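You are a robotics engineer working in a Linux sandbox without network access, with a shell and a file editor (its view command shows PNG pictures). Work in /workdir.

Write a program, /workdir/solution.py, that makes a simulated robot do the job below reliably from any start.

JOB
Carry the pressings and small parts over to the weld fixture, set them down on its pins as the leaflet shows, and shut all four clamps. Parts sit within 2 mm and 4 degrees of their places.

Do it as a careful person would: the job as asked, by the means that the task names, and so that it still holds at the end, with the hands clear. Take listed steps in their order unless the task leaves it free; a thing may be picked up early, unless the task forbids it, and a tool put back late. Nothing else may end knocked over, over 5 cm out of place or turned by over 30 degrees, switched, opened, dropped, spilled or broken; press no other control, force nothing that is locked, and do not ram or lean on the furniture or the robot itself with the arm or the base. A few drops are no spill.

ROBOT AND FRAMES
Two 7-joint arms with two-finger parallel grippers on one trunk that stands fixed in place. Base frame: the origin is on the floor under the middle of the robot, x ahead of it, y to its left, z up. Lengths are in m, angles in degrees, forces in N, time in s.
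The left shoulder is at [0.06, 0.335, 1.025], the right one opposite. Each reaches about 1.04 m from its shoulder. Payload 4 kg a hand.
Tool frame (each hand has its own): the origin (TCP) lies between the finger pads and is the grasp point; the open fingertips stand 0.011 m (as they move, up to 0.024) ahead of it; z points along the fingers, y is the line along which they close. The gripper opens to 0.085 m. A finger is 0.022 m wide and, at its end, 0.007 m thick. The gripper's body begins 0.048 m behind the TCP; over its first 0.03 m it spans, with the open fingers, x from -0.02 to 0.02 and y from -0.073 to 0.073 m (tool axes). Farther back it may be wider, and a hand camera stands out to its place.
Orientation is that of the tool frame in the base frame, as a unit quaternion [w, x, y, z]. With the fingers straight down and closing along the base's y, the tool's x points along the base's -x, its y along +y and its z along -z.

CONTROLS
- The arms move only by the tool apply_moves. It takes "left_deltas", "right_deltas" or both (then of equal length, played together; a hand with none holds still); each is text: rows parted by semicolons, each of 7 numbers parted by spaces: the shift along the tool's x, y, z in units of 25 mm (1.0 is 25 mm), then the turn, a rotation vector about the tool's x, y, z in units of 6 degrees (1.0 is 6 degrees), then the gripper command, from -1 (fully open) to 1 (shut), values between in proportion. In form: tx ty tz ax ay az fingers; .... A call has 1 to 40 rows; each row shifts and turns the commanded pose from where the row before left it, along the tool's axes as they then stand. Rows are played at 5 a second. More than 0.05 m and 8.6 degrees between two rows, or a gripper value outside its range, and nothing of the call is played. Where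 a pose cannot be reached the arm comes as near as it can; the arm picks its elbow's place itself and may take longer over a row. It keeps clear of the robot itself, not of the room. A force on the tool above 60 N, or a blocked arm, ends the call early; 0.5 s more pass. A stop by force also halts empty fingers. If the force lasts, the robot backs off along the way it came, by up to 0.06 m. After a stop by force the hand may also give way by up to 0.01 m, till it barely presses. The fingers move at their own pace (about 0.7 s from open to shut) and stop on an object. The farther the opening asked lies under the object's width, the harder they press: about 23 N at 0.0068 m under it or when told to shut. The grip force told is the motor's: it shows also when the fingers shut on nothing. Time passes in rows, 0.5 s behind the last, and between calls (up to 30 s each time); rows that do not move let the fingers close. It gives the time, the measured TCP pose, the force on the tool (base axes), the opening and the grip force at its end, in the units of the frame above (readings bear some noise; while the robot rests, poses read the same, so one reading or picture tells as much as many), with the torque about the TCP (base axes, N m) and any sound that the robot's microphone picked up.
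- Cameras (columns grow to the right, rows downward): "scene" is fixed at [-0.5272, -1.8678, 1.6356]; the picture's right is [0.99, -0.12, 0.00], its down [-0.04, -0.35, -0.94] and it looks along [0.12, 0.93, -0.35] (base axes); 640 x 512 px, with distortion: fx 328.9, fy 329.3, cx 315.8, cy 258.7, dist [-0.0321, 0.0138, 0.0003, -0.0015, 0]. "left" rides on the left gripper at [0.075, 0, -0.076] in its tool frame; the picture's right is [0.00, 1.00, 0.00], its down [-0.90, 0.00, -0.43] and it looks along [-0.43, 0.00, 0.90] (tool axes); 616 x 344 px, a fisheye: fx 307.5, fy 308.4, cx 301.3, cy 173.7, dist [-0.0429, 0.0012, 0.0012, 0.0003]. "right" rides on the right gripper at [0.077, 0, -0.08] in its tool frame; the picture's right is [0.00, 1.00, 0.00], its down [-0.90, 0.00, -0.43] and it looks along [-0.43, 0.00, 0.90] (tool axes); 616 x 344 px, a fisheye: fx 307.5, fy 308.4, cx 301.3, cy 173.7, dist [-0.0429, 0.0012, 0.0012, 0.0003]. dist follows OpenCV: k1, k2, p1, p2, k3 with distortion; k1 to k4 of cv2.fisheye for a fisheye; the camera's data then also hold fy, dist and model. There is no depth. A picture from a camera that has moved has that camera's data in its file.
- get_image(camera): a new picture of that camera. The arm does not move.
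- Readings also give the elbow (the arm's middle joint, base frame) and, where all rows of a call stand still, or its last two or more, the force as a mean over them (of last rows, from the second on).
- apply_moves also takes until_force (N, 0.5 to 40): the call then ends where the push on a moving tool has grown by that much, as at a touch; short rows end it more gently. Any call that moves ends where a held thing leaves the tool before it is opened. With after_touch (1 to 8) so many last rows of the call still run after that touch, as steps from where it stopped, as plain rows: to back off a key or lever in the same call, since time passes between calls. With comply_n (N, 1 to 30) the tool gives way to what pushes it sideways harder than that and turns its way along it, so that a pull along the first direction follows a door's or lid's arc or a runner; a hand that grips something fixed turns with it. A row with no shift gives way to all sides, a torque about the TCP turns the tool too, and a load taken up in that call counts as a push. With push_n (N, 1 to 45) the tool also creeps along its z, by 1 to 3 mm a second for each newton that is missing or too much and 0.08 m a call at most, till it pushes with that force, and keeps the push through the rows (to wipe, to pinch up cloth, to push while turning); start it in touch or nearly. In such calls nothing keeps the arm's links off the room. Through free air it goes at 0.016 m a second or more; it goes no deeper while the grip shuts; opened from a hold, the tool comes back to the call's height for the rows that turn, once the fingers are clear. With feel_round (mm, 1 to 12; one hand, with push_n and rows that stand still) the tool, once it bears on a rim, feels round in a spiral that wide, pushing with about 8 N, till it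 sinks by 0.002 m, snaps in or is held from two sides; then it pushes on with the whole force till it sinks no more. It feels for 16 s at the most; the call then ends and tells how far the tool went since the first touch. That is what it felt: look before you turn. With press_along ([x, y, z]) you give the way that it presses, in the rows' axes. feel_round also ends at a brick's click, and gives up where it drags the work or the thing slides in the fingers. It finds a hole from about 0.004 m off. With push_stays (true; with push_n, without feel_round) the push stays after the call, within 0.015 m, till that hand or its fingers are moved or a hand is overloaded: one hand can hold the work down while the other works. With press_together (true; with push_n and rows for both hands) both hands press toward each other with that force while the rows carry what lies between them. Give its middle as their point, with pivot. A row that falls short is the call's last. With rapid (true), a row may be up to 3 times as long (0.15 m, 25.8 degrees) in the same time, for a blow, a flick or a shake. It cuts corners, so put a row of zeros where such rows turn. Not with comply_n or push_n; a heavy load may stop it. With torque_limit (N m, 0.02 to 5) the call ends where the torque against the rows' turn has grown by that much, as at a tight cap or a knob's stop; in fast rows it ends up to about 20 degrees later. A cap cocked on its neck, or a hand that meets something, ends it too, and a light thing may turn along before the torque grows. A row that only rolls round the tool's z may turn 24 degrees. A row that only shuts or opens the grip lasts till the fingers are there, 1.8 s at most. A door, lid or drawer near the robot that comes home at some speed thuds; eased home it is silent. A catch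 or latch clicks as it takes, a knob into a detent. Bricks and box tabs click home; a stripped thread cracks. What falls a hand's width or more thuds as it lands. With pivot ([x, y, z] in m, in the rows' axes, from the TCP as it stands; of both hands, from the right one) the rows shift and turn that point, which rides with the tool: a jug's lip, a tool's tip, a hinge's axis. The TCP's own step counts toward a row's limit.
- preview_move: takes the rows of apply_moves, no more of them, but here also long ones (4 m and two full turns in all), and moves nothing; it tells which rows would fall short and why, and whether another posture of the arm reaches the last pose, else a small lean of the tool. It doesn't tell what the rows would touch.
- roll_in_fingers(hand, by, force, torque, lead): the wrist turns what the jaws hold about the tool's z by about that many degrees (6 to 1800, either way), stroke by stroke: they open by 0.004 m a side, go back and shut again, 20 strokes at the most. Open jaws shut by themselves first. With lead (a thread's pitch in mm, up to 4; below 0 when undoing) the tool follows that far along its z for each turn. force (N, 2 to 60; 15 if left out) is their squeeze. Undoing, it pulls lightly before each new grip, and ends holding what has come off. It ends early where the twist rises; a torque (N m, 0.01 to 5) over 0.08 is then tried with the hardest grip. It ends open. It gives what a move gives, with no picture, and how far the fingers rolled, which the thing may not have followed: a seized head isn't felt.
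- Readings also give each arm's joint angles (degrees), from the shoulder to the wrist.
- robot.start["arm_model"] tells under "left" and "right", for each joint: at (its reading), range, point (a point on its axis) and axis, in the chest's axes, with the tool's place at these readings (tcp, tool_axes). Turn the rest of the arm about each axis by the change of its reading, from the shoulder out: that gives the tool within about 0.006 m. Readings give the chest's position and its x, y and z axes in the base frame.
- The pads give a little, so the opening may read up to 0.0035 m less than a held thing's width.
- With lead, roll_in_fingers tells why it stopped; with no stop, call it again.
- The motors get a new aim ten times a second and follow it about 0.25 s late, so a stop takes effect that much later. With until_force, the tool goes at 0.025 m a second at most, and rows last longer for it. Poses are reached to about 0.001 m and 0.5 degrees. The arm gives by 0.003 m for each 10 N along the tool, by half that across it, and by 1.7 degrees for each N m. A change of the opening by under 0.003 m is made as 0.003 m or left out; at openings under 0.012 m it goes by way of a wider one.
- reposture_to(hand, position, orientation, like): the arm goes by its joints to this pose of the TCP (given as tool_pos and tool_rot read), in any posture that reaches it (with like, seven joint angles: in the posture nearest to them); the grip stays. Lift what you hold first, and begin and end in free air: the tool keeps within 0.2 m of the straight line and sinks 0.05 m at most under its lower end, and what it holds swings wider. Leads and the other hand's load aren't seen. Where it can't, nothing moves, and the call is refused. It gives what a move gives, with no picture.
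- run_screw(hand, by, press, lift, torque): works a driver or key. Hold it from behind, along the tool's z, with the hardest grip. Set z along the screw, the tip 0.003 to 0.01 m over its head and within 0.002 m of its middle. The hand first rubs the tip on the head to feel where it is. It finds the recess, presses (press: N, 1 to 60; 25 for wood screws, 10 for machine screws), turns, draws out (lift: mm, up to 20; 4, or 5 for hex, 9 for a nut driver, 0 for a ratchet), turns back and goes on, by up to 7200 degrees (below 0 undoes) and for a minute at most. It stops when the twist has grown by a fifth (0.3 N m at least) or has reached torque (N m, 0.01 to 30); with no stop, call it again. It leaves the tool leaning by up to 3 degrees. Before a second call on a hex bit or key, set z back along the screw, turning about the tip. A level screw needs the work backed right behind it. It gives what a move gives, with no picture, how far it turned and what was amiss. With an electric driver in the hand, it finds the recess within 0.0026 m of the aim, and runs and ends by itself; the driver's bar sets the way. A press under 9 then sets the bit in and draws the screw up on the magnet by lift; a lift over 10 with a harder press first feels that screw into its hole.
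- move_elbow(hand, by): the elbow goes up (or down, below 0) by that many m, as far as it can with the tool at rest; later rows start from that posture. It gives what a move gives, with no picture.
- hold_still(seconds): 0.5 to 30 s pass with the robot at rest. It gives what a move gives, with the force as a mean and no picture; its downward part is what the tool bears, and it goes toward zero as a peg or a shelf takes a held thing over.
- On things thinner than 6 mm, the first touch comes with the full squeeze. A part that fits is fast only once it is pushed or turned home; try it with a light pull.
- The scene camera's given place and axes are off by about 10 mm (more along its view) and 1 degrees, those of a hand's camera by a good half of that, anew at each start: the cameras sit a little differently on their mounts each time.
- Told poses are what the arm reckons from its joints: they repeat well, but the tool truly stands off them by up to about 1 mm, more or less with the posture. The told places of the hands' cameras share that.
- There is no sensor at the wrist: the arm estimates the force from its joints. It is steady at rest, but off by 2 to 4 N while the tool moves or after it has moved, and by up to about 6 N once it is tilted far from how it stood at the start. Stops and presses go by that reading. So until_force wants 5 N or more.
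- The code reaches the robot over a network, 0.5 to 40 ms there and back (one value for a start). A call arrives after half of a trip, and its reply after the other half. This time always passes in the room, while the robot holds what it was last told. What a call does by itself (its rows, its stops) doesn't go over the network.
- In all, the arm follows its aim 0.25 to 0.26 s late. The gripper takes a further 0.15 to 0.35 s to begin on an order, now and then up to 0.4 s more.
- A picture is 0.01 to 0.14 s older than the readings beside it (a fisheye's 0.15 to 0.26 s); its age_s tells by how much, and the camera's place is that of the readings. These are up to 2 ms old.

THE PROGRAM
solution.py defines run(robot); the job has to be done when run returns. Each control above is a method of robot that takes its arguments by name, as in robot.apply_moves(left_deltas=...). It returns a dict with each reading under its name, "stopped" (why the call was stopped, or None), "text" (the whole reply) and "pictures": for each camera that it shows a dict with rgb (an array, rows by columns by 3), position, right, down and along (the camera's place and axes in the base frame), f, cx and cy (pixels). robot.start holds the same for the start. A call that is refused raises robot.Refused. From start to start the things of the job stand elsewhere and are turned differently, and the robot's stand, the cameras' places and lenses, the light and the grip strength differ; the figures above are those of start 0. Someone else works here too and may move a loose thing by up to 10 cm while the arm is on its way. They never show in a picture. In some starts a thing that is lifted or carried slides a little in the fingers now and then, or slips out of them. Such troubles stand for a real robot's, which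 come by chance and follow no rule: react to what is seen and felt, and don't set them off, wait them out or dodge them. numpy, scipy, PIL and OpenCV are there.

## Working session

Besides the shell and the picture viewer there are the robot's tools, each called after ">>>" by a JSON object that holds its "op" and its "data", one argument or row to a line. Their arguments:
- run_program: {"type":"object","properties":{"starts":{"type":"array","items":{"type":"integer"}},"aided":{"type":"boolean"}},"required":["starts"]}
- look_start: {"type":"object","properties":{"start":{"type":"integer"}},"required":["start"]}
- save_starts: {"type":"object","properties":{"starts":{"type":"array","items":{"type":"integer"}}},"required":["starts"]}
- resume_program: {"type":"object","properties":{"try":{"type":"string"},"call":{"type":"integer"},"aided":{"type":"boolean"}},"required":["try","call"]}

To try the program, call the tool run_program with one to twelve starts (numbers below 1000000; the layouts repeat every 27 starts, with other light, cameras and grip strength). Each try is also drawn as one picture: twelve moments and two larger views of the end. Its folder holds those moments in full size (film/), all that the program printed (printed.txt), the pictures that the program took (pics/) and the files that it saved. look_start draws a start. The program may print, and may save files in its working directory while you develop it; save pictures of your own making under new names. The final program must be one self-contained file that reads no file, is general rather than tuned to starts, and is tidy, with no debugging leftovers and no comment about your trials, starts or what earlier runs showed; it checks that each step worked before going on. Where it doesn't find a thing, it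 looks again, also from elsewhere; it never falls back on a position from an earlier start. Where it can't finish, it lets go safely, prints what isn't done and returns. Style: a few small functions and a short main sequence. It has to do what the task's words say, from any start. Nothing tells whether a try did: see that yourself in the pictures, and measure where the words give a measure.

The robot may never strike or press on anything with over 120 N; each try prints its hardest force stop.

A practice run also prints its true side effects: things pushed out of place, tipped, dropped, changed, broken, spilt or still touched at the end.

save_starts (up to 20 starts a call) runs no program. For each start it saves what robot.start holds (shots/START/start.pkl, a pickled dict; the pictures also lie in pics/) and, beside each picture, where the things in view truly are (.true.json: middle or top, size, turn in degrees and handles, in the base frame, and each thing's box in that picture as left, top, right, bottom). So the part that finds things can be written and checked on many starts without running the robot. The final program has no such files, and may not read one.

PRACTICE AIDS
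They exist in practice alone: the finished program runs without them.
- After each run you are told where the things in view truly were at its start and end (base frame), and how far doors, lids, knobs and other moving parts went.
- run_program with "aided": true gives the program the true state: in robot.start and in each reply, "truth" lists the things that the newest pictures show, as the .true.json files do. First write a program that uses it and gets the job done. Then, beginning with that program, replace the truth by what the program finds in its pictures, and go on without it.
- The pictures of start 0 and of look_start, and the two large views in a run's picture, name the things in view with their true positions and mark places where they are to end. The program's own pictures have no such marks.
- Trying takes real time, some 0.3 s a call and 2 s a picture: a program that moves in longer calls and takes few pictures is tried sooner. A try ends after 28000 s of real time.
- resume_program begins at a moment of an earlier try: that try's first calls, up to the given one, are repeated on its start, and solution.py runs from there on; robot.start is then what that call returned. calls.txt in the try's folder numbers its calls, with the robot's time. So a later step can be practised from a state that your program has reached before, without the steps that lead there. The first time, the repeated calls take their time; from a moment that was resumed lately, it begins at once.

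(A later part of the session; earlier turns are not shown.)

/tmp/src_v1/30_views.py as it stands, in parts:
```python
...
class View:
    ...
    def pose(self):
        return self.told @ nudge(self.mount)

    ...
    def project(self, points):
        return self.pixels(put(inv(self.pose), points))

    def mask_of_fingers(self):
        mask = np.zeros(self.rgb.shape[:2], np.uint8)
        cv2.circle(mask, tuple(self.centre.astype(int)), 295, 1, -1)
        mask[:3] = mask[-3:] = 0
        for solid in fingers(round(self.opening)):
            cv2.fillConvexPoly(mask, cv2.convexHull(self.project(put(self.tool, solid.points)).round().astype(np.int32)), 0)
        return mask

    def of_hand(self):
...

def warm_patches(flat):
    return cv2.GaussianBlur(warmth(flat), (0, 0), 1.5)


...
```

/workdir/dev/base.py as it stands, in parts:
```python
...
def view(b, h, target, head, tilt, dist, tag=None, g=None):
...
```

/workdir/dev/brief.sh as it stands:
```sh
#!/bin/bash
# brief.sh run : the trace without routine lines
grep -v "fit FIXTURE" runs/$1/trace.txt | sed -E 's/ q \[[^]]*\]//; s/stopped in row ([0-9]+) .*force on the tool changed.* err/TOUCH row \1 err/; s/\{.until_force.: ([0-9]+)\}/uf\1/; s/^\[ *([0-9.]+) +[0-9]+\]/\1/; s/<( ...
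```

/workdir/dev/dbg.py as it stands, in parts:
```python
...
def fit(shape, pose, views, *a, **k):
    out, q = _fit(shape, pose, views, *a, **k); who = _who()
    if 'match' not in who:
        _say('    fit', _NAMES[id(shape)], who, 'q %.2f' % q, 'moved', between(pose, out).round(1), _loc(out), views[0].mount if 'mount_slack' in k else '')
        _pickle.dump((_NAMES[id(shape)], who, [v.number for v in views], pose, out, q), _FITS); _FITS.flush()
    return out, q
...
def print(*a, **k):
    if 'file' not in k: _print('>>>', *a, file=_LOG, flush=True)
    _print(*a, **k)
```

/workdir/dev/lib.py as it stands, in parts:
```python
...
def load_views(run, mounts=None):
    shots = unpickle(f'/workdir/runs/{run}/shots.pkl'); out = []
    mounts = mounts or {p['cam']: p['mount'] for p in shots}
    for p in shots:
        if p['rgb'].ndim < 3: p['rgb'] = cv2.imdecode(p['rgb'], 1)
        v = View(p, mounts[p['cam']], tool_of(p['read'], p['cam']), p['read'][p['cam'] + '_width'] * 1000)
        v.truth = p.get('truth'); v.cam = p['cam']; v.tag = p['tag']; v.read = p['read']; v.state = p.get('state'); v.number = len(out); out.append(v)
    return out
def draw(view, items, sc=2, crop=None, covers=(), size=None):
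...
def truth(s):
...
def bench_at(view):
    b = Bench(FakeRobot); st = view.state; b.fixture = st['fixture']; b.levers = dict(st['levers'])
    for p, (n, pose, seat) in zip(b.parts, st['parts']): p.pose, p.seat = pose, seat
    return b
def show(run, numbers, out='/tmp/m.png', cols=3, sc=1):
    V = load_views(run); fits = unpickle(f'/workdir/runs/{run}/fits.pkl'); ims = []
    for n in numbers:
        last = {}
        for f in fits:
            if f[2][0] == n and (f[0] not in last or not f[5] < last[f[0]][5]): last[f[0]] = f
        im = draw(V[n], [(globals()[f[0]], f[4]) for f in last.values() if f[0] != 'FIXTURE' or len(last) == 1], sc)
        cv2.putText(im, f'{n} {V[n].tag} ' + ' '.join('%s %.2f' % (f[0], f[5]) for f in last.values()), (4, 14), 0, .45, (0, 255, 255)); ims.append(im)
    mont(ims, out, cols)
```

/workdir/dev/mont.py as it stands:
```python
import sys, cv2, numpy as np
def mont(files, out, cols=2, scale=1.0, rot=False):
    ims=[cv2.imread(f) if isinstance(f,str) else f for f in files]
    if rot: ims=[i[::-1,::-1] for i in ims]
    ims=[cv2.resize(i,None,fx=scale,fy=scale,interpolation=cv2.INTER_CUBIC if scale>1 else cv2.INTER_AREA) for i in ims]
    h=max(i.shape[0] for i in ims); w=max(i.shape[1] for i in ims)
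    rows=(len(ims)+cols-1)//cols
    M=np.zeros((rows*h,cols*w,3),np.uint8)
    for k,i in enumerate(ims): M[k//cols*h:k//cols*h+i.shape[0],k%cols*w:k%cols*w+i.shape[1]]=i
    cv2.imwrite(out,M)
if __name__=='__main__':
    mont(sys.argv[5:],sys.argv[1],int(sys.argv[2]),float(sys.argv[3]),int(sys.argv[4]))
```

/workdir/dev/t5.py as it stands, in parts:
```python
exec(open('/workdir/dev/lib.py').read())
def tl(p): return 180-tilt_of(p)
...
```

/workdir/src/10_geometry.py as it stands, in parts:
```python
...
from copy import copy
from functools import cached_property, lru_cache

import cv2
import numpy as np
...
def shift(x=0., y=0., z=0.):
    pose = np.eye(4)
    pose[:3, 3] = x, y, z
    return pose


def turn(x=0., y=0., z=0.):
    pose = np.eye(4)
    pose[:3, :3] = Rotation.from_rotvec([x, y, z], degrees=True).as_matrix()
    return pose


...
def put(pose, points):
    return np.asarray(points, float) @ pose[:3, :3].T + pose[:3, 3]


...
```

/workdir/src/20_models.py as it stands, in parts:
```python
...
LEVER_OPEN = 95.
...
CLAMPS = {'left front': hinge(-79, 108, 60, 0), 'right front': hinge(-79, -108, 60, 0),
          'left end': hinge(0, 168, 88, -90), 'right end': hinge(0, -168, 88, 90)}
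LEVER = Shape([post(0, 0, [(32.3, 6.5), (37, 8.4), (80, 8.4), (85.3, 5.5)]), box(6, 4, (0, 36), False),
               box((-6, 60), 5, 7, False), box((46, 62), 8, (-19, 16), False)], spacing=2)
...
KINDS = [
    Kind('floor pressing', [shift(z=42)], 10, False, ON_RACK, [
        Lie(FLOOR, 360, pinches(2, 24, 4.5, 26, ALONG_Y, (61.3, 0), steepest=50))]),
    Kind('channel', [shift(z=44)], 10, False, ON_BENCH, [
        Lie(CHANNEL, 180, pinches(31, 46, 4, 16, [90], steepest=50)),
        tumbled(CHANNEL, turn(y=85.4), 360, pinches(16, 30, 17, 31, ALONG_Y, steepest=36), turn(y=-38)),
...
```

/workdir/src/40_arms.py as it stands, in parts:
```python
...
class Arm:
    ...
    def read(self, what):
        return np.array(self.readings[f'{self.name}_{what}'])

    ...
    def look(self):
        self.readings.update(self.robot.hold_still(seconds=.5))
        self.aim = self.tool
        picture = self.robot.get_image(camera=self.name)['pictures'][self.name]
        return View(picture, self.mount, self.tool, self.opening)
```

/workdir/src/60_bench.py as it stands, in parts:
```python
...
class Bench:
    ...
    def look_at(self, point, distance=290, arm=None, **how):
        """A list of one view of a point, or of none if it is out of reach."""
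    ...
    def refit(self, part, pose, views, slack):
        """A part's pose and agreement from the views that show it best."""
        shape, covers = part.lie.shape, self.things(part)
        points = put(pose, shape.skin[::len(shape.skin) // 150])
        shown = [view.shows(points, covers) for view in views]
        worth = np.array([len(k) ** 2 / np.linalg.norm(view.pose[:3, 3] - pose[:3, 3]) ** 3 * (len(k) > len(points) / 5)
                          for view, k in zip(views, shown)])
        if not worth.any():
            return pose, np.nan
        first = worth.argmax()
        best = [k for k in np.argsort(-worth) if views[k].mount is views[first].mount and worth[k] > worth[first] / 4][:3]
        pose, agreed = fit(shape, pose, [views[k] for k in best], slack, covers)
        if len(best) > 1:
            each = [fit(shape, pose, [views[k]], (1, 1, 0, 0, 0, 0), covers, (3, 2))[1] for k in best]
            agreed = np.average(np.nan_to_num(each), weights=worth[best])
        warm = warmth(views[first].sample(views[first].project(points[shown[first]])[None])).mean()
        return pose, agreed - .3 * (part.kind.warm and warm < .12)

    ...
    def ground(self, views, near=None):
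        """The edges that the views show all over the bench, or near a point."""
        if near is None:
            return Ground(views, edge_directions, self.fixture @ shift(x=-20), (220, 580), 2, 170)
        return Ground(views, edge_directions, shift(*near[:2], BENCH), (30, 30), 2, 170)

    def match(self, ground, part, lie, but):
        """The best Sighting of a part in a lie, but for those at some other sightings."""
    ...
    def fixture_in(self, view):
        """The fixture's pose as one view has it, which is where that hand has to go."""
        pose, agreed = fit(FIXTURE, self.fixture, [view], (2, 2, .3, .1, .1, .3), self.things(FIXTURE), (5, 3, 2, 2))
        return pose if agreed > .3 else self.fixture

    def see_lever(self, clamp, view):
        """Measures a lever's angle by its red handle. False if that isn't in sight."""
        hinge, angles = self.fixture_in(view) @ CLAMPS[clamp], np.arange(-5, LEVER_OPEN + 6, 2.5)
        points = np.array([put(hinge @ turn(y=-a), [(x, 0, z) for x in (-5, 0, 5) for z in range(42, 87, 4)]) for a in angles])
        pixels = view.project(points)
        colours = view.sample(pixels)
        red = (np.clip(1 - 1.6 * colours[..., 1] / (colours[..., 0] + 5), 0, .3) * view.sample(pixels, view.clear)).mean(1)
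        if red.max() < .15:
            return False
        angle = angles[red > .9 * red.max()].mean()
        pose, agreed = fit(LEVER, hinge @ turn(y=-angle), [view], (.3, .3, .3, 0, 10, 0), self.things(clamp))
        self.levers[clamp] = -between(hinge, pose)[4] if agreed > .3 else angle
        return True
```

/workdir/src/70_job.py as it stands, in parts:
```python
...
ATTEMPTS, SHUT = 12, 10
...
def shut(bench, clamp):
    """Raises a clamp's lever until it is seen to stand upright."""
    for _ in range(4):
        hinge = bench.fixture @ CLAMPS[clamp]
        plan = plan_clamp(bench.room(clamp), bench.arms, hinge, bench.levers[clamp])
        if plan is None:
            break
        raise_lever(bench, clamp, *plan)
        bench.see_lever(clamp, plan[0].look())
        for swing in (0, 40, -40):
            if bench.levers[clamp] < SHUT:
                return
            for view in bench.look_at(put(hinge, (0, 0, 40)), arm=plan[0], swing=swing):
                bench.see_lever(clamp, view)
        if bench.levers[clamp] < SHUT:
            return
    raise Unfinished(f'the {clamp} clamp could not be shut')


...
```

```bash
cd /workdir; for s in 13 14 15 17 19 20; do echo "== $s"; dev/brief.sh 015_start$s | grep -E " lever |fit LEVER|>>>|FAIL|look.*(lever|shut)" | sed -E 's/moved .*//; s/TRUE.*//' | tail -n 16 | tr '\n' ';' | cut -c1-900; echo; done
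```

```text
== 13
643.3 look #93 right raise_lever<shut ;643.3 fit LEVER see_lever<raise_lever q 0.22 ;643.3 lever right end True 65.0;643.3 look #94 right shut ;643.3 fit LEVER see_lever<shut q 0.21 ;643.3 lever right end True 67.5;649.6 look #95 right look_at<shut ;649.6 fit LEVER see_lever<shut q 0.83 ;649.6 lever right end True 95.7;652.7 look #96 right look_at<shut ;652.7 fit LEVER see_lever<shut q 0.33 ;652.7 lever right end True 59.5;657.4 look #97 right look_at<shut ;657.4 fit LEVER see_lever<shut q 0.88 ;657.4 lever right end True 96.2;>>> Stopped (the right end clamp could not be shut). Not done: right end clamp.;

== 14
579.4 look #92 right raise_lever<shut ;579.4 fit LEVER see_lever<raise_lever q 0.61 ;579.4 lever right end True 88.8;579.4 look #93 right shut ;579.4 fit LEVER see_lever<shut q 0.56 ;579.4 lever right end True 89.7;585.6 look #94 right look_at<shut ;585.6 fit LEVER see_lever<shut q 0.89 ;585.6 lever right end True 95.5;588.9 look #95 right look_at<shut ;588.9 fit LEVER see_lever<shut q 0.84 ;588.9 lever right end True 95.4;594.3 look #96 right look_at<shut ;594.3 fit LEVER see_lever<shut q 0.88 ;594.3 lever right end True 95.3;>>> Stopped (the right end clamp could not be shut). Not done: right end clamp.;

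== 15
471.5 look #85 right raise_lever<shut ;471.5 fit LEVER see_lever<raise_lever q 0.24 ;471.5 lever right front True 58.8;471.5 look #86 right shut ;471.5 fit LEVER see_lever<shut q 0.23 ;471.5 lever right front True 57.5;476.5 look #87 right look_at<shut ;476.5 fit LEVER see_lever<shut q 0.88 ;476.5 lever right front True 94.5;479.6 look #88 right look_at<shut ;479.6 fit LEVER see_lever<shut q 0.91 ;479.6 lever right front True 94.8;484.2 look #89 right look_at<shut ;484.2 fit LEVER see_lever<shut q 0.88 ;484.2 lever right front True 94.8;>>> Stopped (the right front clamp could not be shut). Not done: right front clamp, left end clamp, right end clamp.;

== 17
472.8 look #81 left look_at<shut ;472.8 lever left front False 19.0;477.6 look #82 left look_at<shut ;477.6 lever left front False 19.0;482.3 look #83 left raise_lever<shut ;482.3 lever left front False 19.0;488.8 move raise_lever<shut 12 uf35 FAIL stopped in row 2 (left hand): the held thing left the tool; the commanded pose is now the err [-30.4 0.1 10. 0.1 33. 0.2] F [-0.6 -1.4 -0.7] w 0.0 at [-107. 107. 136.] ;492.8 look #84 left shut ;492.8 lever left front False 19.0;495.5 look #85 left look_at<shut ;495.5 lever left front False 19.0;498.7 look #86 left look_at<shut ;498.7 lever left front False 19.0;503.3 look #87 left look_at<shut ;503.3 lever left front False 19.0;>>> Stopped (the left front clamp could not be shut). Not done: left front clamp, right front clamp, left end clamp, right end clamp.;

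== 19
580.2 look #84 right raise_lever<shut ;580.2 fit LEVER see_lever<raise_lever q 0.21 ;580.2 lever right end True 56.2;580.2 look #85 right shut ;580.2 fit LEVER see_lever<shut q 0.21 ;580.2 lever right end True 56.2;586.3 look #86 right look_at<shut ;586.3 fit LEVER see_lever<shut q 0.90 ;586.3 lever right end True 95.8;590.2 look #87 right look_at<shut ;590.2 fit LEVER see_lever<shut q 0.84 ;590.2 lever right end True 96.0;595.0 look #88 right look_at<shut ;595.0 fit LEVER see_lever<shut q 0.83 ;595.0 lever right end True 95.4;>>> Stopped (the right end clamp could not be shut). Not done: right end clamp.;

== 20
582.1 look #84 right raise_lever<shut ;582.1 fit LEVER see_lever<raise_lever q 0.23 ;582.1 lever right end True 60.0;582.1 look #85 right shut ;582.1 fit LEVER see_lever<shut q 0.25 ;582.1 lever right end True 56.2;588.2 look #86 right look_at<shut ;588.2 fit LEVER see_lever<shut q 0.88 ;588.2 lever right end True 95.1;591.3 look #87 right look_at<shut ;591.3 fit LEVER see_lever<shut q 0.89 ;591.3 lever right end True 95.3;596.6 look #88 right look_at<shut ;596.6 fit LEVER see_lever<shut q 0.90 ;596.6 lever right end True 95.5;>>> Stopped (the right end clamp could not be shut). Not done: right end clamp.;
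```

```bash
cd /workdir && cat > /tmp/s.py <<'EOF'
exec(open('/workdir/dev/lib.py').read())
ims=[]
for run,ns in (('015_start13',(93,96)),('015_start14',(92,)),('015_start17',(79,80,81))):
    V=load_views(run)
    for n in ns:
        im=np.ascontiguousarray(V[n].rgb[...,::-1]); cv2.putText(im,f'{run} {n} {V[n].tag}',(4,14),0,.5,(0,255,255)); ims.append(im)
mont(ims,'/tmp/m.png',2)
EOF
python3 /tmp/s.py; dev/brief.sh 015_start17 | grep -E " lever |fit LEVER|>>>|FAIL|look.*(lever|shut)" | sed -E 's/moved .*//; s/TRUE.*//' | head -n 14 | cut -c1-200
```

```text
395.0 look #68 left raise_lever<shut 
395.0 fit LEVER see_lever<raise_lever q 0.86 
395.0 lever left front True 95.3
411.4 look #69 left shut 
411.4 fit LEVER see_lever<shut q 0.20 
411.4 lever left front True 19.0
414.8 look #70 left look_at<shut 
414.8 lever left front False 19.0
418.9 look #71 left look_at<shut 
418.9 lever left front False 19.0
423.6 look #72 left look_at<shut 
423.6 lever left front False 19.0
428.4 look #73 left raise_lever<shut 
428.4 lever left front False 19.0
```

View /tmp/m.png

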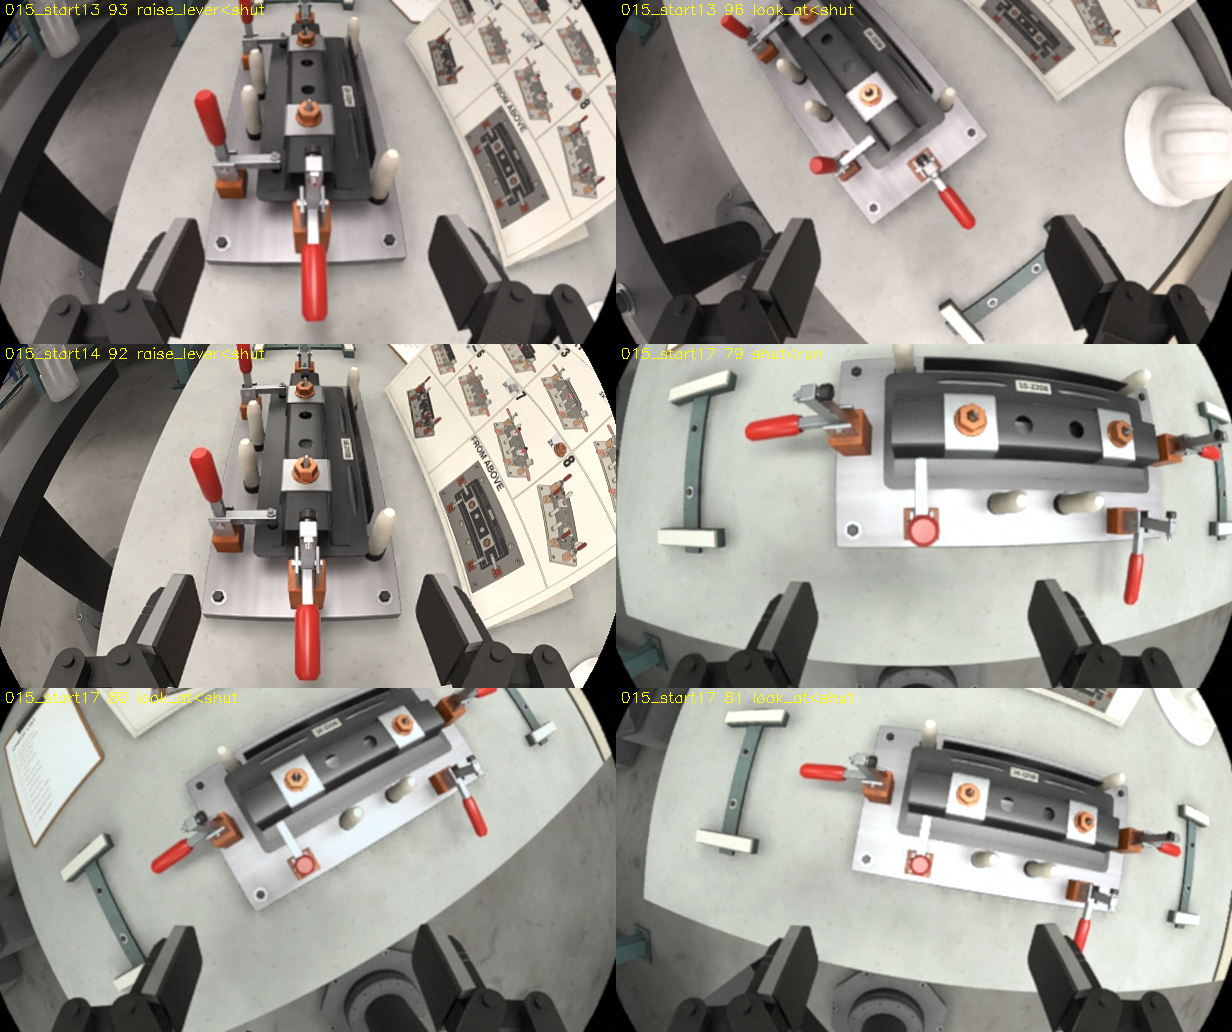

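```bash
cd /workdir && python3 - <<'EOF'
s = open('src/60_bench.py').read()
a = s.index('    def see_lever')
s = s[:a] + '''    def see_lever(self, clamp, view):
        """Measures a lever's angle as the one at which its handle covers most red and least else. False if it isn't seen."""
        hinge, angles = self.fixture_in(view) @ CLAMPS[clamp], np.arange(0, LEVER_OPEN + 1, 2.5)
        red = redness(view.smooth)
        covered = [red[view.inside(put(hinge @ turn(y=-angle), LEVER.solids[0].points)) & view.clear > 0] for angle in angles]
        best = np.argmax([(pixels - .4).sum() for pixels in covered])
        seen = len(covered[best]) > 100 and covered[best].mean() > .6
        if seen:
            self.levers[clamp] = angles[best]
        return seen
'''
open('src/60_bench.py', 'w').write(s)
def sub(path, old, new, count=1):
    s = open(path).read(); assert old in s, (path, old); open(path, 'w').write(s.replace(old, new, count))
sub('src/30_views.py', '''            cv2.fillConvexPoly(mask, cv2.convexHull(self.project(put(self.tool, solid.points)).round().astype(np.int32)), 0)
        return mask
''', '''            mask[self.inside(put(self.tool, solid.points)) > 0] = 0
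        return mask

    def inside(self, points):
        """A mask of the points' convex outline."""
        outline = cv2.convexHull(self.project(points).round().astype(np.int32))
        return cv2.fillConvexPoly(np.zeros(self.rgb.shape[:2], np.uint8), outline, 1)
''')
sub('src/30_views.py', '''def warm_patches''', '''def redness(rgb):
    """Near 1 for red, even under glare, 0 for orange and grey."""
    red, green, blue = np.moveaxis(rgb, -1, 0)
    return np.clip(((red - green - 1.5 * np.maximum(green - blue, 0)) / (red + 10) - .12) * 6, 0, 1)


def warm_patches''')
EOF
cat > dev/t10.py <<'EOF'
exec(open('/workdir/dev/lib.py').read())
for run in sys.argv[1:]:
    V=load_views(run); out=[]
    for v in V:
        if not ('shut' in v.tag or 'lever' in v.tag): continue
        b=bench_at(v); th=(v.truth['things'] if isinstance(v.truth,dict) else v.truth) or []
        c=min(CLAMPS,key=lambda c:np.linalg.norm(v.project(put(b.fixture@CLAMPS[c],(0,0,40)))-(308,200)))
        t=[t for t in th if t['name'].startswith(c)]
        b.levers[c]=-99; ok=b.see_lever(c,v); T=[x for k,x in t[0].items() if 'angle' in k or 'turn' in k or k in('at','value','state')] if t else None
        out.append('%d:%s/%s'%(v.number,b.levers[c],T))
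    print(run,' '.join(out))
EOF
python3 dev/t10.py 015_start17; python3 - <<'EOF'
exec(open('/workdir/dev/lib.py').read())
v=load_views('015_start17')[70]; print([t for t in (v.truth['things'] if isinstance(v.truth,dict) else v.truth) if 'lever' in t['name']][0])
EOF
```

```text
015_start17 68:95.0/[] 69:0.0/[] 70:0.0/[] 71:0.0/[] 72:0.0/[] 73:0.0/[] 74:0.0/[] 75:0.0/[] 76:0.0/[] 77:0.0/[] 78:0.0/[] 79:0.0/[] 80:0.0/[] 81:0.0/[] 82:0.0/[] 83:0.0/[] 84:0.0/[] 85:0.0/[] 86:0.0/[] 87:0.0/[]
{'name': 'left front clamp lever', 'centre': [0.464, 0.447, 0.835], 'handles': [[0.458, 0.441, 0.86]], 'moves': 'turns', 'axis': [0.71, -0.71, 0.0], 'pivot': [0.458, 0.441, 0.8], 'now': -0.0, 'shut_open': [0.0, 95.0]}
```

```bash
cd /workdir && python3 - <<'EOF'
s=open('dev/t10.py').read()
s=s.replace("T=[x for k,x in t[0].items() if 'angle' in k or 'turn' in k or k in('at','value','state')] if t else None","T=t[0]['now'] if t else np.nan")
s=s.replace("out.append('%d:%s/%s'%(v.number,b.levers[c],T))","N+=1\n        if not abs(b.levers[c]-T)<3: out.append('%d:%s/%s'%(v.number,b.levers[c],T))").replace("out=[]","out=[]; N=0").replace("print(run,","print(run,N,")
open('dev/t10.py','w').write(s)
EOF
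python3 dev/t10.py $(cd runs; ls -d 015_* 013_*); for s in 1 4 5 8 9 12 13 14 15 17 19 20; do echo "== $s"; dev/brief.sh 015_start$s | grep -E "SOUGHT|FAIL|None|cost (inf|1[5-9]|[2-9][0-9])|SOUND" | grep -v raise_lever | cut -c1-170; done
```

```text
013_start10 0 
013_start11 13 76:87.5/95.0 78:90.0/95.0
013_start16 11 74:90.0/95.0 80:90.0/95.0
013_start18 8 91:87.5/95.0 93:87.5/95.0
013_start24 8 102:85.0/95.0 104:90.0/95.0
013_start6 8 85:90.0/95.0 87:87.5/95.0 89:90.0/95.0
015_start1 0 
015_start12 23 66:87.5/95.0 75:90.0/95.0 76:87.5/95.0 80:87.5/95.0 81:87.5/95.0 85:87.5/95.0
015_start13 26 72:90.0/95.0 76:90.0/95.0 79:90.0/94.9 83:90.0/94.9 84:90.0/94.9 88:87.5/94.9 89:90.0/94.9 93:87.5/94.9 94:87.5/94.9
015_start14 34 72:90.0/95.0 77:87.5/95.0 78:85.0/95.0 82:87.5/95.0 83:85.0/95.0 87:90.0/95.0 88:90.0/95.0 92:85.0/95.0
015_start15 27 76:90.0/95.0 85:90.0/95.0 86:90.0/95.0
015_start17 20 
015_start19 26 67:90.0/95.0 69:87.5/95.0 70:87.5/95.0 74:87.5/95.0 75:87.5/95.0 79:85.0/95.0 80:87.5/95.0 84:87.5/95.0 85:90.0/95.0
015_start20 26 67:87.5/95.0 69:87.5/95.0 70:87.5/95.0 74:85.0/95.0 75:85.0/95.0 79:87.5/95.0 80:87.5/95.0 84:87.5/95.0 85:85.0/95.0
015_start4 16 80:87.5/95.0
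015_start5 18 64:90.0/95.0 73:87.5/95.0 75:87.5/95.0
015_start8 9 76:87.5/95.0 79:90.0/95.0
015_start9 13 64:90.0/95.0 66:90.0/95.0 73:87.5/95.0 75:82.5/95.0
== 1
80.4 match explore TUBE 0.36 None
237.4 SOUGHT crush tube True TUBE [24.5 230.3 0.2] yaw 0.5 tilt 0.0
424.9 move pick_up<fetch 5 FAIL stopped in row 4 (right hand): the held thing left the tool; the commanded pose is now the err [-9.2 0.4 28.6 0.4 0.1 -0.] F [0.5 -0.7 1.5
455.3 SOUGHT seat bracket True BRACKET [125.2 -211.1 0.2] yaw 33.8 tilt 0.0
493.8 SOUGHT seat bracket True BRACKET [124.8 -211.1 0.2] yaw 35.0 tilt 0.0
493.8 PLAN BRACKET [124.8 -211.1 0.2] yaw 35.0 tilt 0.0 cost 15.4 right w 40 tilt 44 twist 33 -34 to [-0. -70. 63.] yaw 0.0 tilt 0.0 out [0. 0. 0.] [0. 0. 0.]
532.2 SOUGHT seat bracket True BRACKET1 [128.8 -209.6 0.2] yaw 34.4 tilt 0.0
532.2 PLAN BRACKET1 [128.8 -209.6 0.2] yaw 34.4 tilt 0.0 cost inf
532.2 PLAN BRACKET1 [128.8 -209.6 0.2] yaw 34.4 tilt 0.0 cost inf
== 4
174.3 SOUGHT channel True CHANNEL [-168. -334.4 -0.8] yaw 3.0 tilt 0.0
== 5
128.0 PLAN CHANNEL [-163.1 -347.6 -0.5] yaw -0.7 tilt 0.0 cost 20.8 left w 31 tilt 44 twist -47 -79 to [0. -0. 44.] yaw 180.0 tilt 0.0 out [1. 45. 12.] [0. 0. 0.]
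128.0 PLAN CHANNEL [-163.1 -347.6 -0.5] yaw -0.7 tilt 0.0 cost 26.2 left w 31 tilt 50 twist -48 107 to [-160. 450. 0.] yaw -0.0 tilt 0.0 out [1. 45. 12.] [0. 0. 0.]
== 8
157.3 move sweep<lower 16 FAIL REACH err [-47. -24.8 -27. -0.7 0.2 2.3] F [-0.1 0.2 -0.9] w 30.8 at [-26. -60. 200.] 
158.1 move detour<sweep 2 FAIL REACH err [-26.2 -2.4 48.5 -0. -0.1 -0.2] F [0.1 0.1 -2.] w 30.8 at [-26. -60. 205.] 
206.2 SOUGHT channel True CHANNEL [-191. -427.3 -0.1] yaw 160.0 tilt 0.0
== 9
== 12
== 13
344.1 move lower 15 uf10 FAIL TOUCH row 15 err [8.7 1.1 -10.6 -0.5 -0.7 -0.3] F [0.8 1.8 1.7] w 48.7 at [2. -78. 107.] 
408.2 move pick_up<fetch 5 FAIL stopped in row 4 (right hand): the held thing left the tool; the commanded pose is now the err [-14. 0.6 27.1 -0.1 -0.1 0.2] F [1.5 -0.3 0
428.8 SOUGHT weld nut True NUT [102.4 -199.4 -0.6] yaw 12.0 tilt 0.0
== 14
125.3 PLAN CHANNEL [-102.8 -305.8 -0.5] yaw 83.8 tilt 0.0 cost 24.4 left w 31 tilt 36 twist 53 -76 to [0. 0. 44.] yaw -180.0 tilt 0.0 out [-32. 7. 44.] [0. 0. 0.]
125.3 PLAN CHANNEL [-102.8 -305.8 -0.5] yaw 83.8 tilt 0.0 cost 29.6 left w 31 tilt 28 twist 49 96 to [-160. 450. 0.] yaw 0.0 tilt 0.0 out [0. 0. 0.] [0. 0. 0.]
== 15
== 17
135.3 SOUGHT channel True CHANNEL [-159.1 -209.6 -0.7] yaw -7.7 tilt 0.0
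238.8 PLAN CROSS [-0.5 -385.1 23.3] yaw 90.0 tilt 0.0 cost 19.0 left w 44 tilt 36 twist 70 -74 to [0. 0. 44.] yaw 180.0 tilt 0.0 out [0. 0. 0.] [0. 0. 0.]
238.8 PLAN CROSS [-0.5 -385.1 23.3] yaw 90.0 tilt 0.0 cost inf
== 19
== 20
```

```bash
cd /workdir && python3 - <<'EOF'
def sub(path, old, new, count=1):
    s = open(path).read(); assert old in s, (path, old); open(path, 'w').write(s.replace(old, new, count))
sub('src/60_bench.py', "self.levers[clamp] = angles[best]", "self.levers[clamp] = angles[best] if angles[best] < LEVER_OPEN - 15 else LEVER_OPEN")
sub('src/70_job.py', '''        bench.see_lever(clamp, plan[0].look())
        for swing in (0, 40, -40):
            if bench.levers[clamp] < SHUT:
                return
            for view in bench.look_at(put(hinge, (0, 0, 40)), arm=plan[0], swing=swing):
                bench.see_lever(clamp, view)
        if bench.levers[clamp] < SHUT:
''', '''        from_aside = (view for swing in (40, -40) for view in bench.look_at(put(hinge, (0, 0, 40)), arm=plan[0], swing=swing))
        if any(bench.see_lever(clamp, view) for view in chain([plan[0].look()], from_aside)) and bench.levers[clamp] < SHUT:
''')
sub('src/10_geometry.py', "import cached_property, lru_cache\n", "import cached_property, lru_cache\nfrom itertools import chain\n")
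EOF
dev/brief.sh 015_start1 | awk '$1>400' | grep -v "move sweep<look_at" | cut -c1-210 | head -n 70
```

```text
400.3 move climb<let_go 2 err [0.2 -0.4 -0.7 -0.1 -0. -0.2] F [2. 1.8 1.2] w 64.0 at [0. 73. 201.] 
400.3 fit BRACKET refit<let_go q 0.42 moved [1. 0.4 1.1 -0.2 0.2 0.1] [0.8 70.1 54.9] yaw 180.0 tilt 0.4 
400.3 PLAN BRACKET [96.5 -257.2 0.2] yaw 165.7 tilt 0.0 cost 9.9 right w 40 tilt 20 twist -26 -28 to [-0. -70. 63.] yaw 0.0 tilt 0.0 out [0. 0. 0.] [0. 0. 0.]
406.9 move sweep<park 28 err [0.4 -0.1 -1.6 0.1 0. -0.] F [1. 1. 1.7] w 64.0 at [-434. 510. 322.] 
408.4 reposture left park<use True [-54 -14 -7 119 -4 55 7]
413.4 move sweep<close_in 22 err [-0.5 1.8 2.8 -0.3 -0.5 0.2] F [1.7 1. 1.5] w 85.1 at [94. -258. 207.] 
413.4 look #60 right close_in<fetch TRUE [0.7 69. 66.2] yaw -90.0 tilt 0; [97.4 -258.1 11.2] yaw 76.0 tilt 0
413.4 fit BRACKET refit<measure q 0.95 moved [-0.4 1. 0. 0. 0. -0.2] [96.4 -256.2 0.2] yaw -14.5 tilt 0.0 
416.0 move close_in<fetch 5 err [0.3 -0.6 -0.2 -0.1 0.1 0.1] F [-0.2 0.8 1.9] w 55.3 at [95. -255. 85.] 
416.0 look #61 right close_in<fetch TRUE [0.7 69. 66.2] yaw -90.0 tilt 0; [97.4 -258.1 11.2] yaw 76.0 tilt 0
416.0 fit BRACKET refit<measure q 0.80 moved [0.3 -0.4 0. 0. 0. 0.3] [96.6 -256.7 0.2] yaw -14.3 tilt 0.0 
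419.5 move pick_up<fetch 10 uf10 err [0.3 0.2 0.4 0.4 0. -0.] F [0.8 2.2 1.8] w 55.3 at [95. -256. 39.] 
421.3 move grip<pick_up 1 err [0.3 0.2 0.3 0.4 0. -0.] F [0.9 2.3 1.9] w 40.1 at [95. -256. 39.] 
423.6 move pick_up<fetch 9 uf20 err [0.6 0.3 -0.8 0.4 0.1 -0.] F [0. -0.7 -0.2] w 40.1 at [95. -256. 85.] 
424.9 move pick_up<fetch 5 FAIL stopped in row 4 (right hand): the held thing left the tool; the commanded pose is now the err [-9.2 0.4 28.6 0.4 0.1 -0.] F [0.5 -0.7 1.5] w 22.8 at [95. -257. 179.] 
431.2 move set_down<fetch 29 uf10 err [-1.1 0.3 -0.4 -0.2 -0. -0.1] F [1.3 1. 1.1] w 0.0 at [93. -256. 39.] 
432.5 move grip<set_down 1 err [-1. 0.3 -1.2 -0.2 -0. -0.1] F [1.7 1.1 1.1] w 55.3 at [93. -256. 40.] 
434.4 move climb<set_down 7 err [-0.9 0.6 -1.1 -0.2 -0.1 -0.1] F [-0.5 0.9 0.4] w 54.7 at [93. -256. 210.] 
434.4 SEEK seat bracket
435.9 look #62 right look_at<seek TRUE [0.7 69. 66.2] yaw -90.0 tilt 0; [130.4 -210.1 11.2] yaw -56.0 tilt 180
440.3 look #63 right look_at<seek TRUE [0.7 69. 66.2] yaw -90.0 tilt 0; [130.4 -210.1 11.2] yaw -56.0 tilt 180
440.3 match search<seek BRACKET 0.55 [125.6 -210.7 0.2] yaw 33.4 tilt 0.0
440.3 match search<seek BRACKET1 0.56 [130.1 -208.5 0.2] yaw 34.0 tilt 0.0
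440.3 match search<seek BRACKET2 0.40 [24.5 -167.1 0.2] yaw -79.3 tilt 0.0
448.9 look #64 right look_at<inspect TRUE [0.7 69. 66.2] yaw -90.0 tilt 0; [130.4 -210.1 11.2] yaw -56.0 tilt 180
452.1 look #65 right look_at<inspect TRUE [0.7 69. 66.2] yaw -90.0 tilt 0; [130.4 -210.1 11.2] yaw -56.0 tilt 180
455.3 look #66 right look_at<inspect TRUE [0.7 69. 66.2] yaw -90.0 tilt 0; [130.4 -210.1 11.2] yaw -56.0 tilt 180
455.3 match search<inspect BRACKET 0.61 [125.2 -211.1 0.2] yaw 33.8 tilt 0.0
455.3 match search<inspect BRACKET1 0.63 [129.4 -208.9 0.2] yaw 33.2 tilt 0.0
455.3 match search<inspect BRACKET2 0.41 [116.4 -216.6 0.2] yaw -50.7 tilt 0.0
455.3 SOUGHT seat bracket True BRACKET [125.2 -211.1 0.2] yaw 33.8 tilt 0.0
455.3 PLAN BRACKET [125.2 -211.1 0.2] yaw 33.8 tilt 0.0 cost 12.1 right w 40 tilt 36 twist 29 -32 to [-0. -70. 63.] yaw 0.0 tilt 0.0 out [0. 0. 0.] [0. 0. 0.]
460.5 move sweep<close_in 4 err [1.3 0.3 -0.9 0.1 0.3 0.2] F [0.5 -0.8 -0.1] w 84.7 at [121. -214. 211.] 
460.5 look #67 right close_in<fetch TRUE [0.7 69. 66.2] yaw -90.0 tilt 0; [130.4 -210.1 11.2] yaw -56.0 tilt 180
460.5 fit BRACKET refit<measure q 0.47 moved [2.7 -2.3 0. 0. 0. 0.1] [128.7 -211.5 0.2] yaw 33.9 tilt 0.0 
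460.5 fit BRACKET refit<measure q 0.47 moved [-0.6 -0.1 0. 0. 0. 0.1] [128.7 -211.5 0.2] yaw 33.9 tilt 0.0 
460.5 fit BRACKET refit<measure q 0.43 moved [3.1 -3.9 0. 0. 0. -0.3] [126. -212.7 0.2] yaw 33.5 tilt 0.0 
460.5 fit BRACKET refit<measure q 0.47 moved [0.5 -5.6 0. 0. 0. 0.1] [128.7 -211.5 0.2] yaw 33.9 tilt 0.0 
460.5 fit BRACKET refit<measure q 0.49 moved [4.9 1.1 0. 0. 0. 0.1] [128.6 -211.5 0.2] yaw 33.9 tilt 0.0 
463.1 move close_in<fetch 5 err [-0.5 0.3 -0.3 -0.1 -0.1 0.] F [1.5 -0.2 1.9] w 54.7 at [124. -215. 84.] 
463.1 look #68 right close_in<fetch TRUE [0.7 69. 66.2] yaw -90.0 tilt 0; [130.4 -210.1 11.2] yaw -56.0 tilt 180
463.1 fit BRACKET refit<measure q 0.38 moved [0.4 -0.7 0. 0. 0. -0.4] [129.4 -211.9 0.2] yaw 33.5 tilt 0.0 
463.1 fit BRACKET refit<measure q 0.30 moved [-1. 2.8 0. 0. 0. 6.7] [130.3 -209.7 0.2] yaw 40.6 tilt 0.0 
463.1 fit BRACKET refit<measure q 0.37 moved [1.1 0.3 0. 0. 0. -0.7] [125.5 -210.7 0.2] yaw 33.2 tilt 0.0 
463.1 fit BRACKET refit<measure q 0.37 moved [-1.9 -0.8 0. 0. 0. -0.5] [127.6 -209.2 0.2] yaw 33.4 tilt 0.0 
463.1 fit BRACKET refit<measure q 0.36 moved [-0. 2.7 0. 0. 0. -0.1] [127.2 -213.3 0.2] yaw 33.8 tilt 0.0 
466.8 move pick_up<fetch 10 uf10 err [0.5 -0. 0.1 -0.2 -0.1 0.2] F [-1. 1. 1.5] w 54.7 at [125. -215. 39.] 
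468.1 move grip<pick_up 1 err [0.3 0. 0.2 -0.2 -0.1 0.2] F [-0.9 0.9 1.5] w 0.0 at [125. -215. 39.] 
469.6 move grip<set_down 1 err [0.3 0. 0.1 -0.2 -0.1 0.2] F [-0.9 0.9 1.6] w 55.3 at [125. -215. 39.] 
471.5 move climb<set_down 7 err [0.6 -0.5 0.9 -0.2 -0.2 0.2] F [0. 1.2 -0.5] w 54.7 at [125. -214. 209.] 
471.5 SEEK seat bracket
474.4 look #69 right look_at<seek TRUE [0.7 69. 66.2] yaw -90.0 tilt 0; [130.4 -210.1 11.2] yaw -56.0 tilt 180
478.9 look #70 right look_at<seek TRUE [0.7 69. 66.2] yaw -90.0 tilt 0; [130.4 -210.1 11.2] yaw -56.0 tilt 180
478.9 match search<seek BRACKET 0.51 [126.6 -210.3 0.2] yaw 124.2 tilt 0.0
478.9 match search<seek BRACKET1 0.62 [129.7 -209. 0.2] yaw 34.8 tilt 0.0
478.9 match search<seek BRACKET2 0.43 [-2.8 -178.5 0.2] yaw 0.2 tilt 0.0
478.9 match search<seek BRACKET3 0.37 [65.1 -386.7 0.2] yaw 179.6 tilt 0.0
487.4 look #71 right look_at<inspect TRUE [0.7 69. 66.2] yaw -90.0 tilt 0; [130.4 -210.1 11.2] yaw -56.0 tilt 180
490.6 look #72 right look_at<inspect TRUE [0.7 69. 66.2] yaw -90.0 tilt 0; [130.4 -210.1 11.2] yaw -56.0 tilt 180
493.8 look #73 right look_at<inspect TRUE [0.7 69. 66.2] yaw -90.0 tilt 0; [130.4 -210.1 11.2] yaw -56.0 tilt 180
493.8 match search<inspect BRACKET 0.61 [124.8 -211.1 0.2] yaw 35.0 tilt 0.0
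493.8 match search<inspect BRACKET1 0.53 [128.2 -209.6 0.2] yaw 34.7 tilt 0.0
493.8 match search<inspect BRACKET2 0.40 [137.8 -203.3 0.2] yaw 116.5 tilt 0.0
493.8 SOUGHT seat bracket True BRACKET [124.8 -211.1 0.2] yaw 35.0 tilt 0.0
493.8 PLAN BRACKET [124.8 -211.1 0.2] yaw 35.0 tilt 0.0 cost 15.4 right w 40 tilt 44 twist 33 -34 to [-0. -70. 63.] yaw 0.0 tilt 0.0 out [0. 0. 0.] [0. 0. 0.]
498.9 move sweep<close_in 4 err [-0.1 0.3 -1. 0. 0.1 -0.1] F [0. 0.3 0.8] w 84.7 at [118. -216. 209.] 
498.9 look #74 right close_in<fetch TRUE [0.7 69. 66.2] yaw -90.0 tilt 0; [130.4 -210.1 11.2] yaw -56.0 tilt 180
498.9 fit BRACKET refit<measure q 0.60 moved [3.1 -1.5 0. 0. 0. -1.4] [128.2 -210.6 0.2] yaw 33.6 tilt 0.0 
501.4 move close_in<fetch 5 err [1. 0.7 0.5 0.2 -0.1 -0.3] F [0.3 1.6 1.5] w 54.7 at [123. -215. 84.] 
501.4 look #75 right close_in<fetch TRUE [0.7 69. 66.2] yaw -90.0 tilt 0; [130.4 -210.1 11.2] yaw -56.0 tilt 180
```

```bash
cd /workdir && cat > /tmp/s.py <<'EOF'
exec(open('/workdir/dev/lib.py').read())
V=load_views('015_start1'); b=bench_at(V[70]); F=b.fixture; K=KINDS[4]
P=F@shift(129.4,-209,.2)@turn(z=34); Q=F@shift(125,-211,.2)@turn(z=34)
ims=[draw(V[n],it,4,(P[:3,3]+(0,0,10),48)) for it in ([],[(K.lies[1].shape,P)],[(K.lies[0].shape,Q)]) for n in (71,72,73,74)]
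mont(ims,'/tmp/m.png',4)
EOF
python3 /tmp/s.py
```

```text
(no output)
```

View /tmp/m.png

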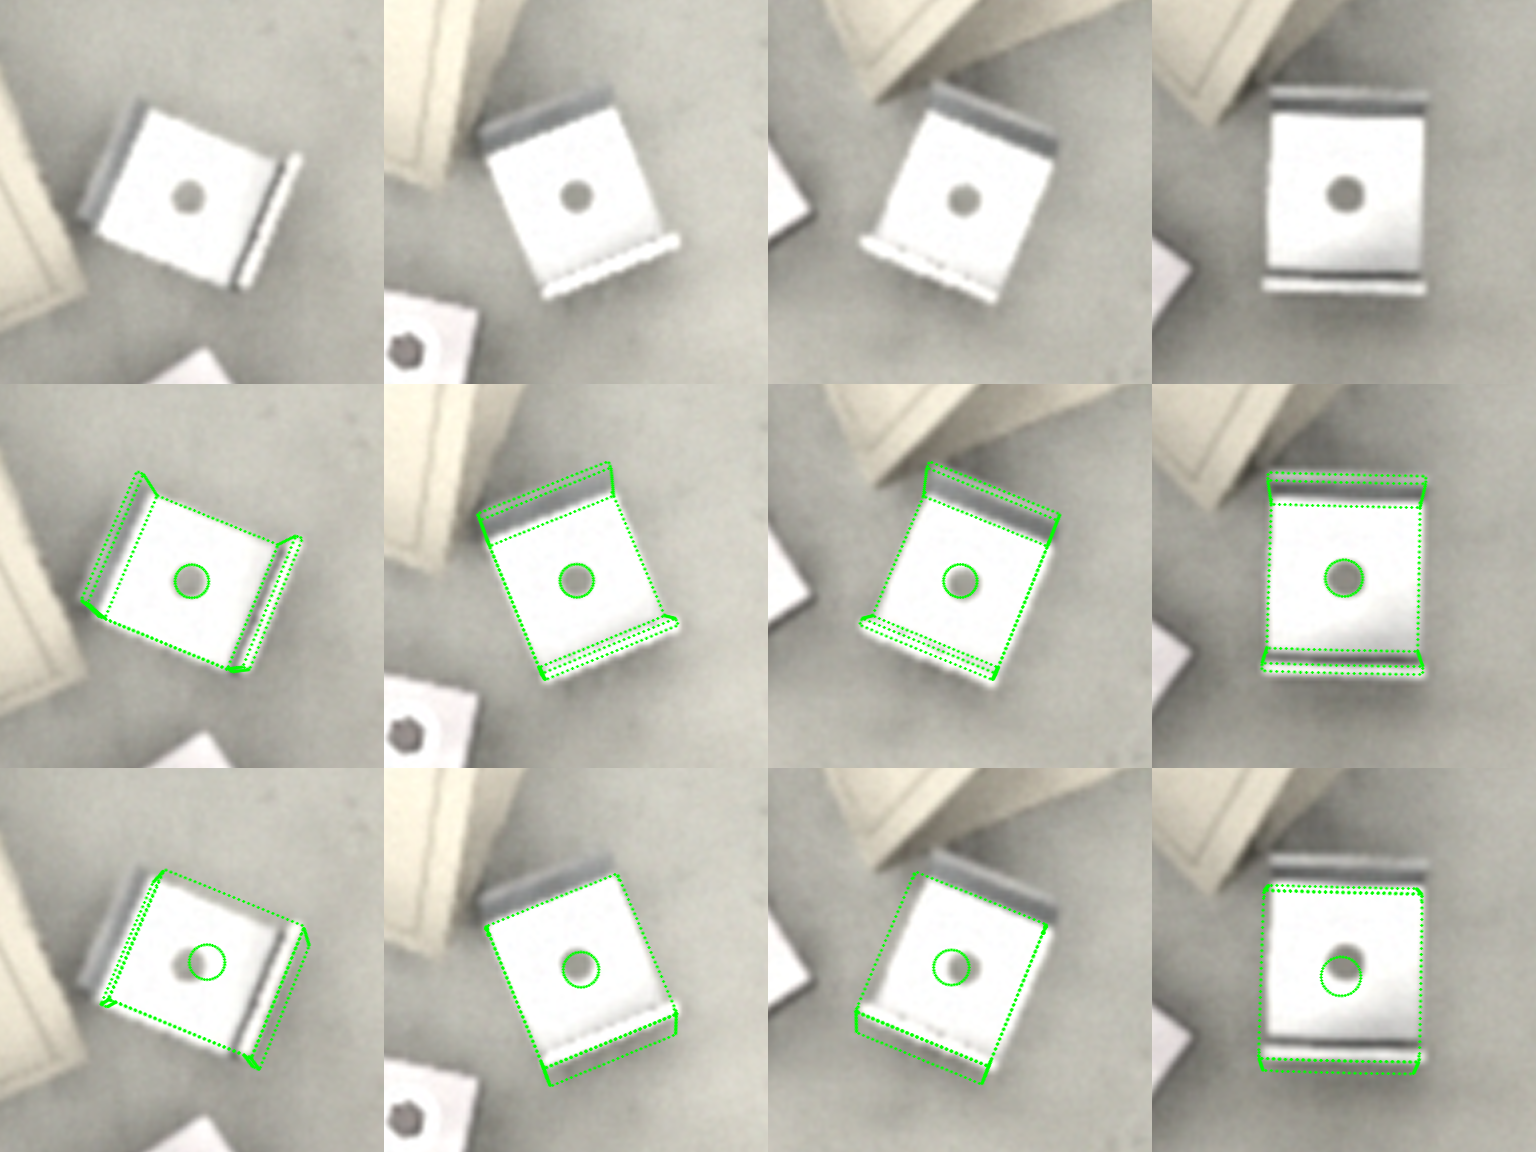

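```bash
cd /workdir && python3 - <<'EOF'
def sub(path, old, new, count=1):
    s = open(path).read(); assert old in s, (path, old); open(path, 'w').write(s.replace(old, new, count))
sub('src/60_bench.py', '''            each = [fit(shape, pose, [views[k]], (1, 1, 0, 0, 0, 0), covers, (3, 2))[1] for k in best]
            agreed = np.average(np.nan_to_num(each), weights=worth[best])
''', '''            each = [fit(shape, pose, [views[k]], (1, 1, 0, 0, 0, 0), covers, (3, 2)) for k in best]
            each = [agreed - .15 * max(0, np.linalg.norm(own - pose) - 1.2) for own, agreed in each]
            agreed = np.average(np.nan_to_num(each), weights=worth[best])
''')
EOF
cat > dev/t9.py <<'EOF'
"""lie merits for dropped parts in the 014 pictures, searched near the true place"""
exec(open('/workdir/dev/lib.py').read())
_K = {'black cross member': 'cross member', 'black floor pressing': 'floor pressing', 'coppered weld nut': 'weld nut', 'gold crush tube': 'crush tube', 'silver reinforcement channel': 'channel', 'silver seat bracket': 'seat bracket'}
FAINT=.25
def things(v): return (v.truth['things'] if isinstance(v.truth,dict) else v.truth) or []
def cases(run):
    V=load_views(run)
    if run.startswith('014'):
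        for k,v in enumerate(V[:-10]):
            if k<12 or not (v.tag.startswith('look_at') and V[k-1].tag.startswith('pick_up')): continue
            b=bench_at(v); prev=bench_at(V[k-1]); i=[n for n,(p,q) in enumerate(zip(b.parts,prev.parts)) if p.pose is None and q.pose is not None][0]
            yield k,b,b.parts[i],[w for w in V[k:k+2] if w.tag.startswith('look_at')]
    else:
        for k,v in enumerate(V):
            if 'inspect' in v.tag and 'inspect' not in V[k-1].tag:
                b=bench_at(v); yield k,b,[p for p in b.parts if p.pose is None][0],[w for w in V[k:k+3] if 'inspect' in w.tag]
for run in sys.argv[1:]:
    for k,b,part,W in cases(run):
        if len(part.kind.lies)<2: continue
        T=[t for t in things(W[-1])+things(W[0]) if _K.get(t['name'])==part.kind.name and t['centre'][2]<.775]
        T=[t for t in T if not any(p.pose is not None and p.kind is part.kind and np.linalg.norm(p.pose[:2,3]-np.array(t['centre'][:2])*1000)<5 for p in b.parts)]
        if not T: continue
        t=min(T,key=lambda t:np.linalg.norm(W[0].project(np.array(t['centre'])*1000)-(308,172))); c=np.array(t['centre'])*1000
        if c[2]<735: continue
        g=b.ground(W,c); S=[b.match(g,part,lie,()) for lie in part.kind.lies]
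        print(run[9:],k,part.kind.name.split()[-1],t['tilt'],' '.join('%.2f'%s.merit for s in S),flush=True)
EOF
(python3 dev/t9.py 015_start1 015_start13 014_start0 014_start10 014_start11 014_start16 014_start18 > /tmp/a.txt 2>&1 &  python3 dev/t9.py 014_start2 014_start24 014_start3 014_start6 014_start7 > /tmp/b.txt 2>&1; wait); cat /tmp/a.txt /tmp/b.txt | sort -k3,3 -k4,4n | awk '{k=$3" "$4; if(k!=p){printf "\n%s: ",k; p=k}; printf "[%s %s %s %s] ",$5,$6,$7,$8}'
```

```text
bracket 0: [0.80 0.47 0.46 0.39] [0.81 0.42 0.48 0.33] [0.71 0.46 0.33 0.36] [0.83 0.43 0.41 0.34] [0.74 0.44 0.48 0.35] [0.80 0.53 0.46 0.42] 
bracket 32: [0.52 0.36 0.35 0.33] 
bracket 90: [0.27 0.25 0.51 0.49] [0.25 0.25 0.40 0.25] 
bracket 180: [0.56 0.63 0.40 0.34] [0.54 0.57 0.40 0.33] [0.51 0.57 0.41 0.31] [0.51 0.66 0.30 0.33] [0.51 0.59 0.32 0.27] [0.49 0.66 0.39 0.39] [0.33 0.41 0.30 0.35] [0.43 0.56 0.25 0.26] [0.51 0.68 0.46 0.42] [0.31 0.51 0.26 0.32] 
channel 0: [0.69 0.50 0.48 ] [0.69 0.53 0.49 ] [0.68 0.40 0.55 ] [0.68 0.44 0.44 ] [0.60 0.40 0.44 ] [0.70 0.42 0.45 ] 
channel 86: [0.27 0.59 0.29 ] [0.25 0.55 0.27 ] 
nut 0: [0.58 0.48 0.25 ] [0.67 0.60 0.41 ] [0.51 0.50 0.25 ] [0.72 0.69 0.39 ] [0.51 0.53 0.25 ] [0.55 0.42 0.25 ] [0.68 0.67 0.25 ] [0.44 0.36 0.25 ] [0.53 0.54 0.25 ] [0.76 0.50 0.43 ] [0.47 0.49 0.25 ] [0.71 0.66 0.43 ] [0.56 0.43 0.25 ] 
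nut 106: [0.37 0.38 0.47 ] 
nut 109: [0.41 0.38 0.54 ] [0.41 0.43 0.54 ] [0.40 0.40 0.51 ] 
nut 180: [0.49 0.68 0.25 ] [0.50 0.73 0.36 ] [0.47 0.74 0.25 ] [0.47 0.74 0.25 ] 
tube 0: [0.58 0.54  ] [0.51 0.25  ] [0.68 0.25  ] [0.68 0.49  ] [0.60 0.25  ] 
tube 90: [0.43 0.73  ] [0.32 0.71  ] [0.31 0.74  ] [0.35 0.46  ] [0.36 0.71  ] [0.34 0.74  ] [0.25 0.67  ] [0.34 0.68  ] [0.62 0.64  ] [0.31 0.77  ] 
tube 180: [0.86 0.36  ] 
```

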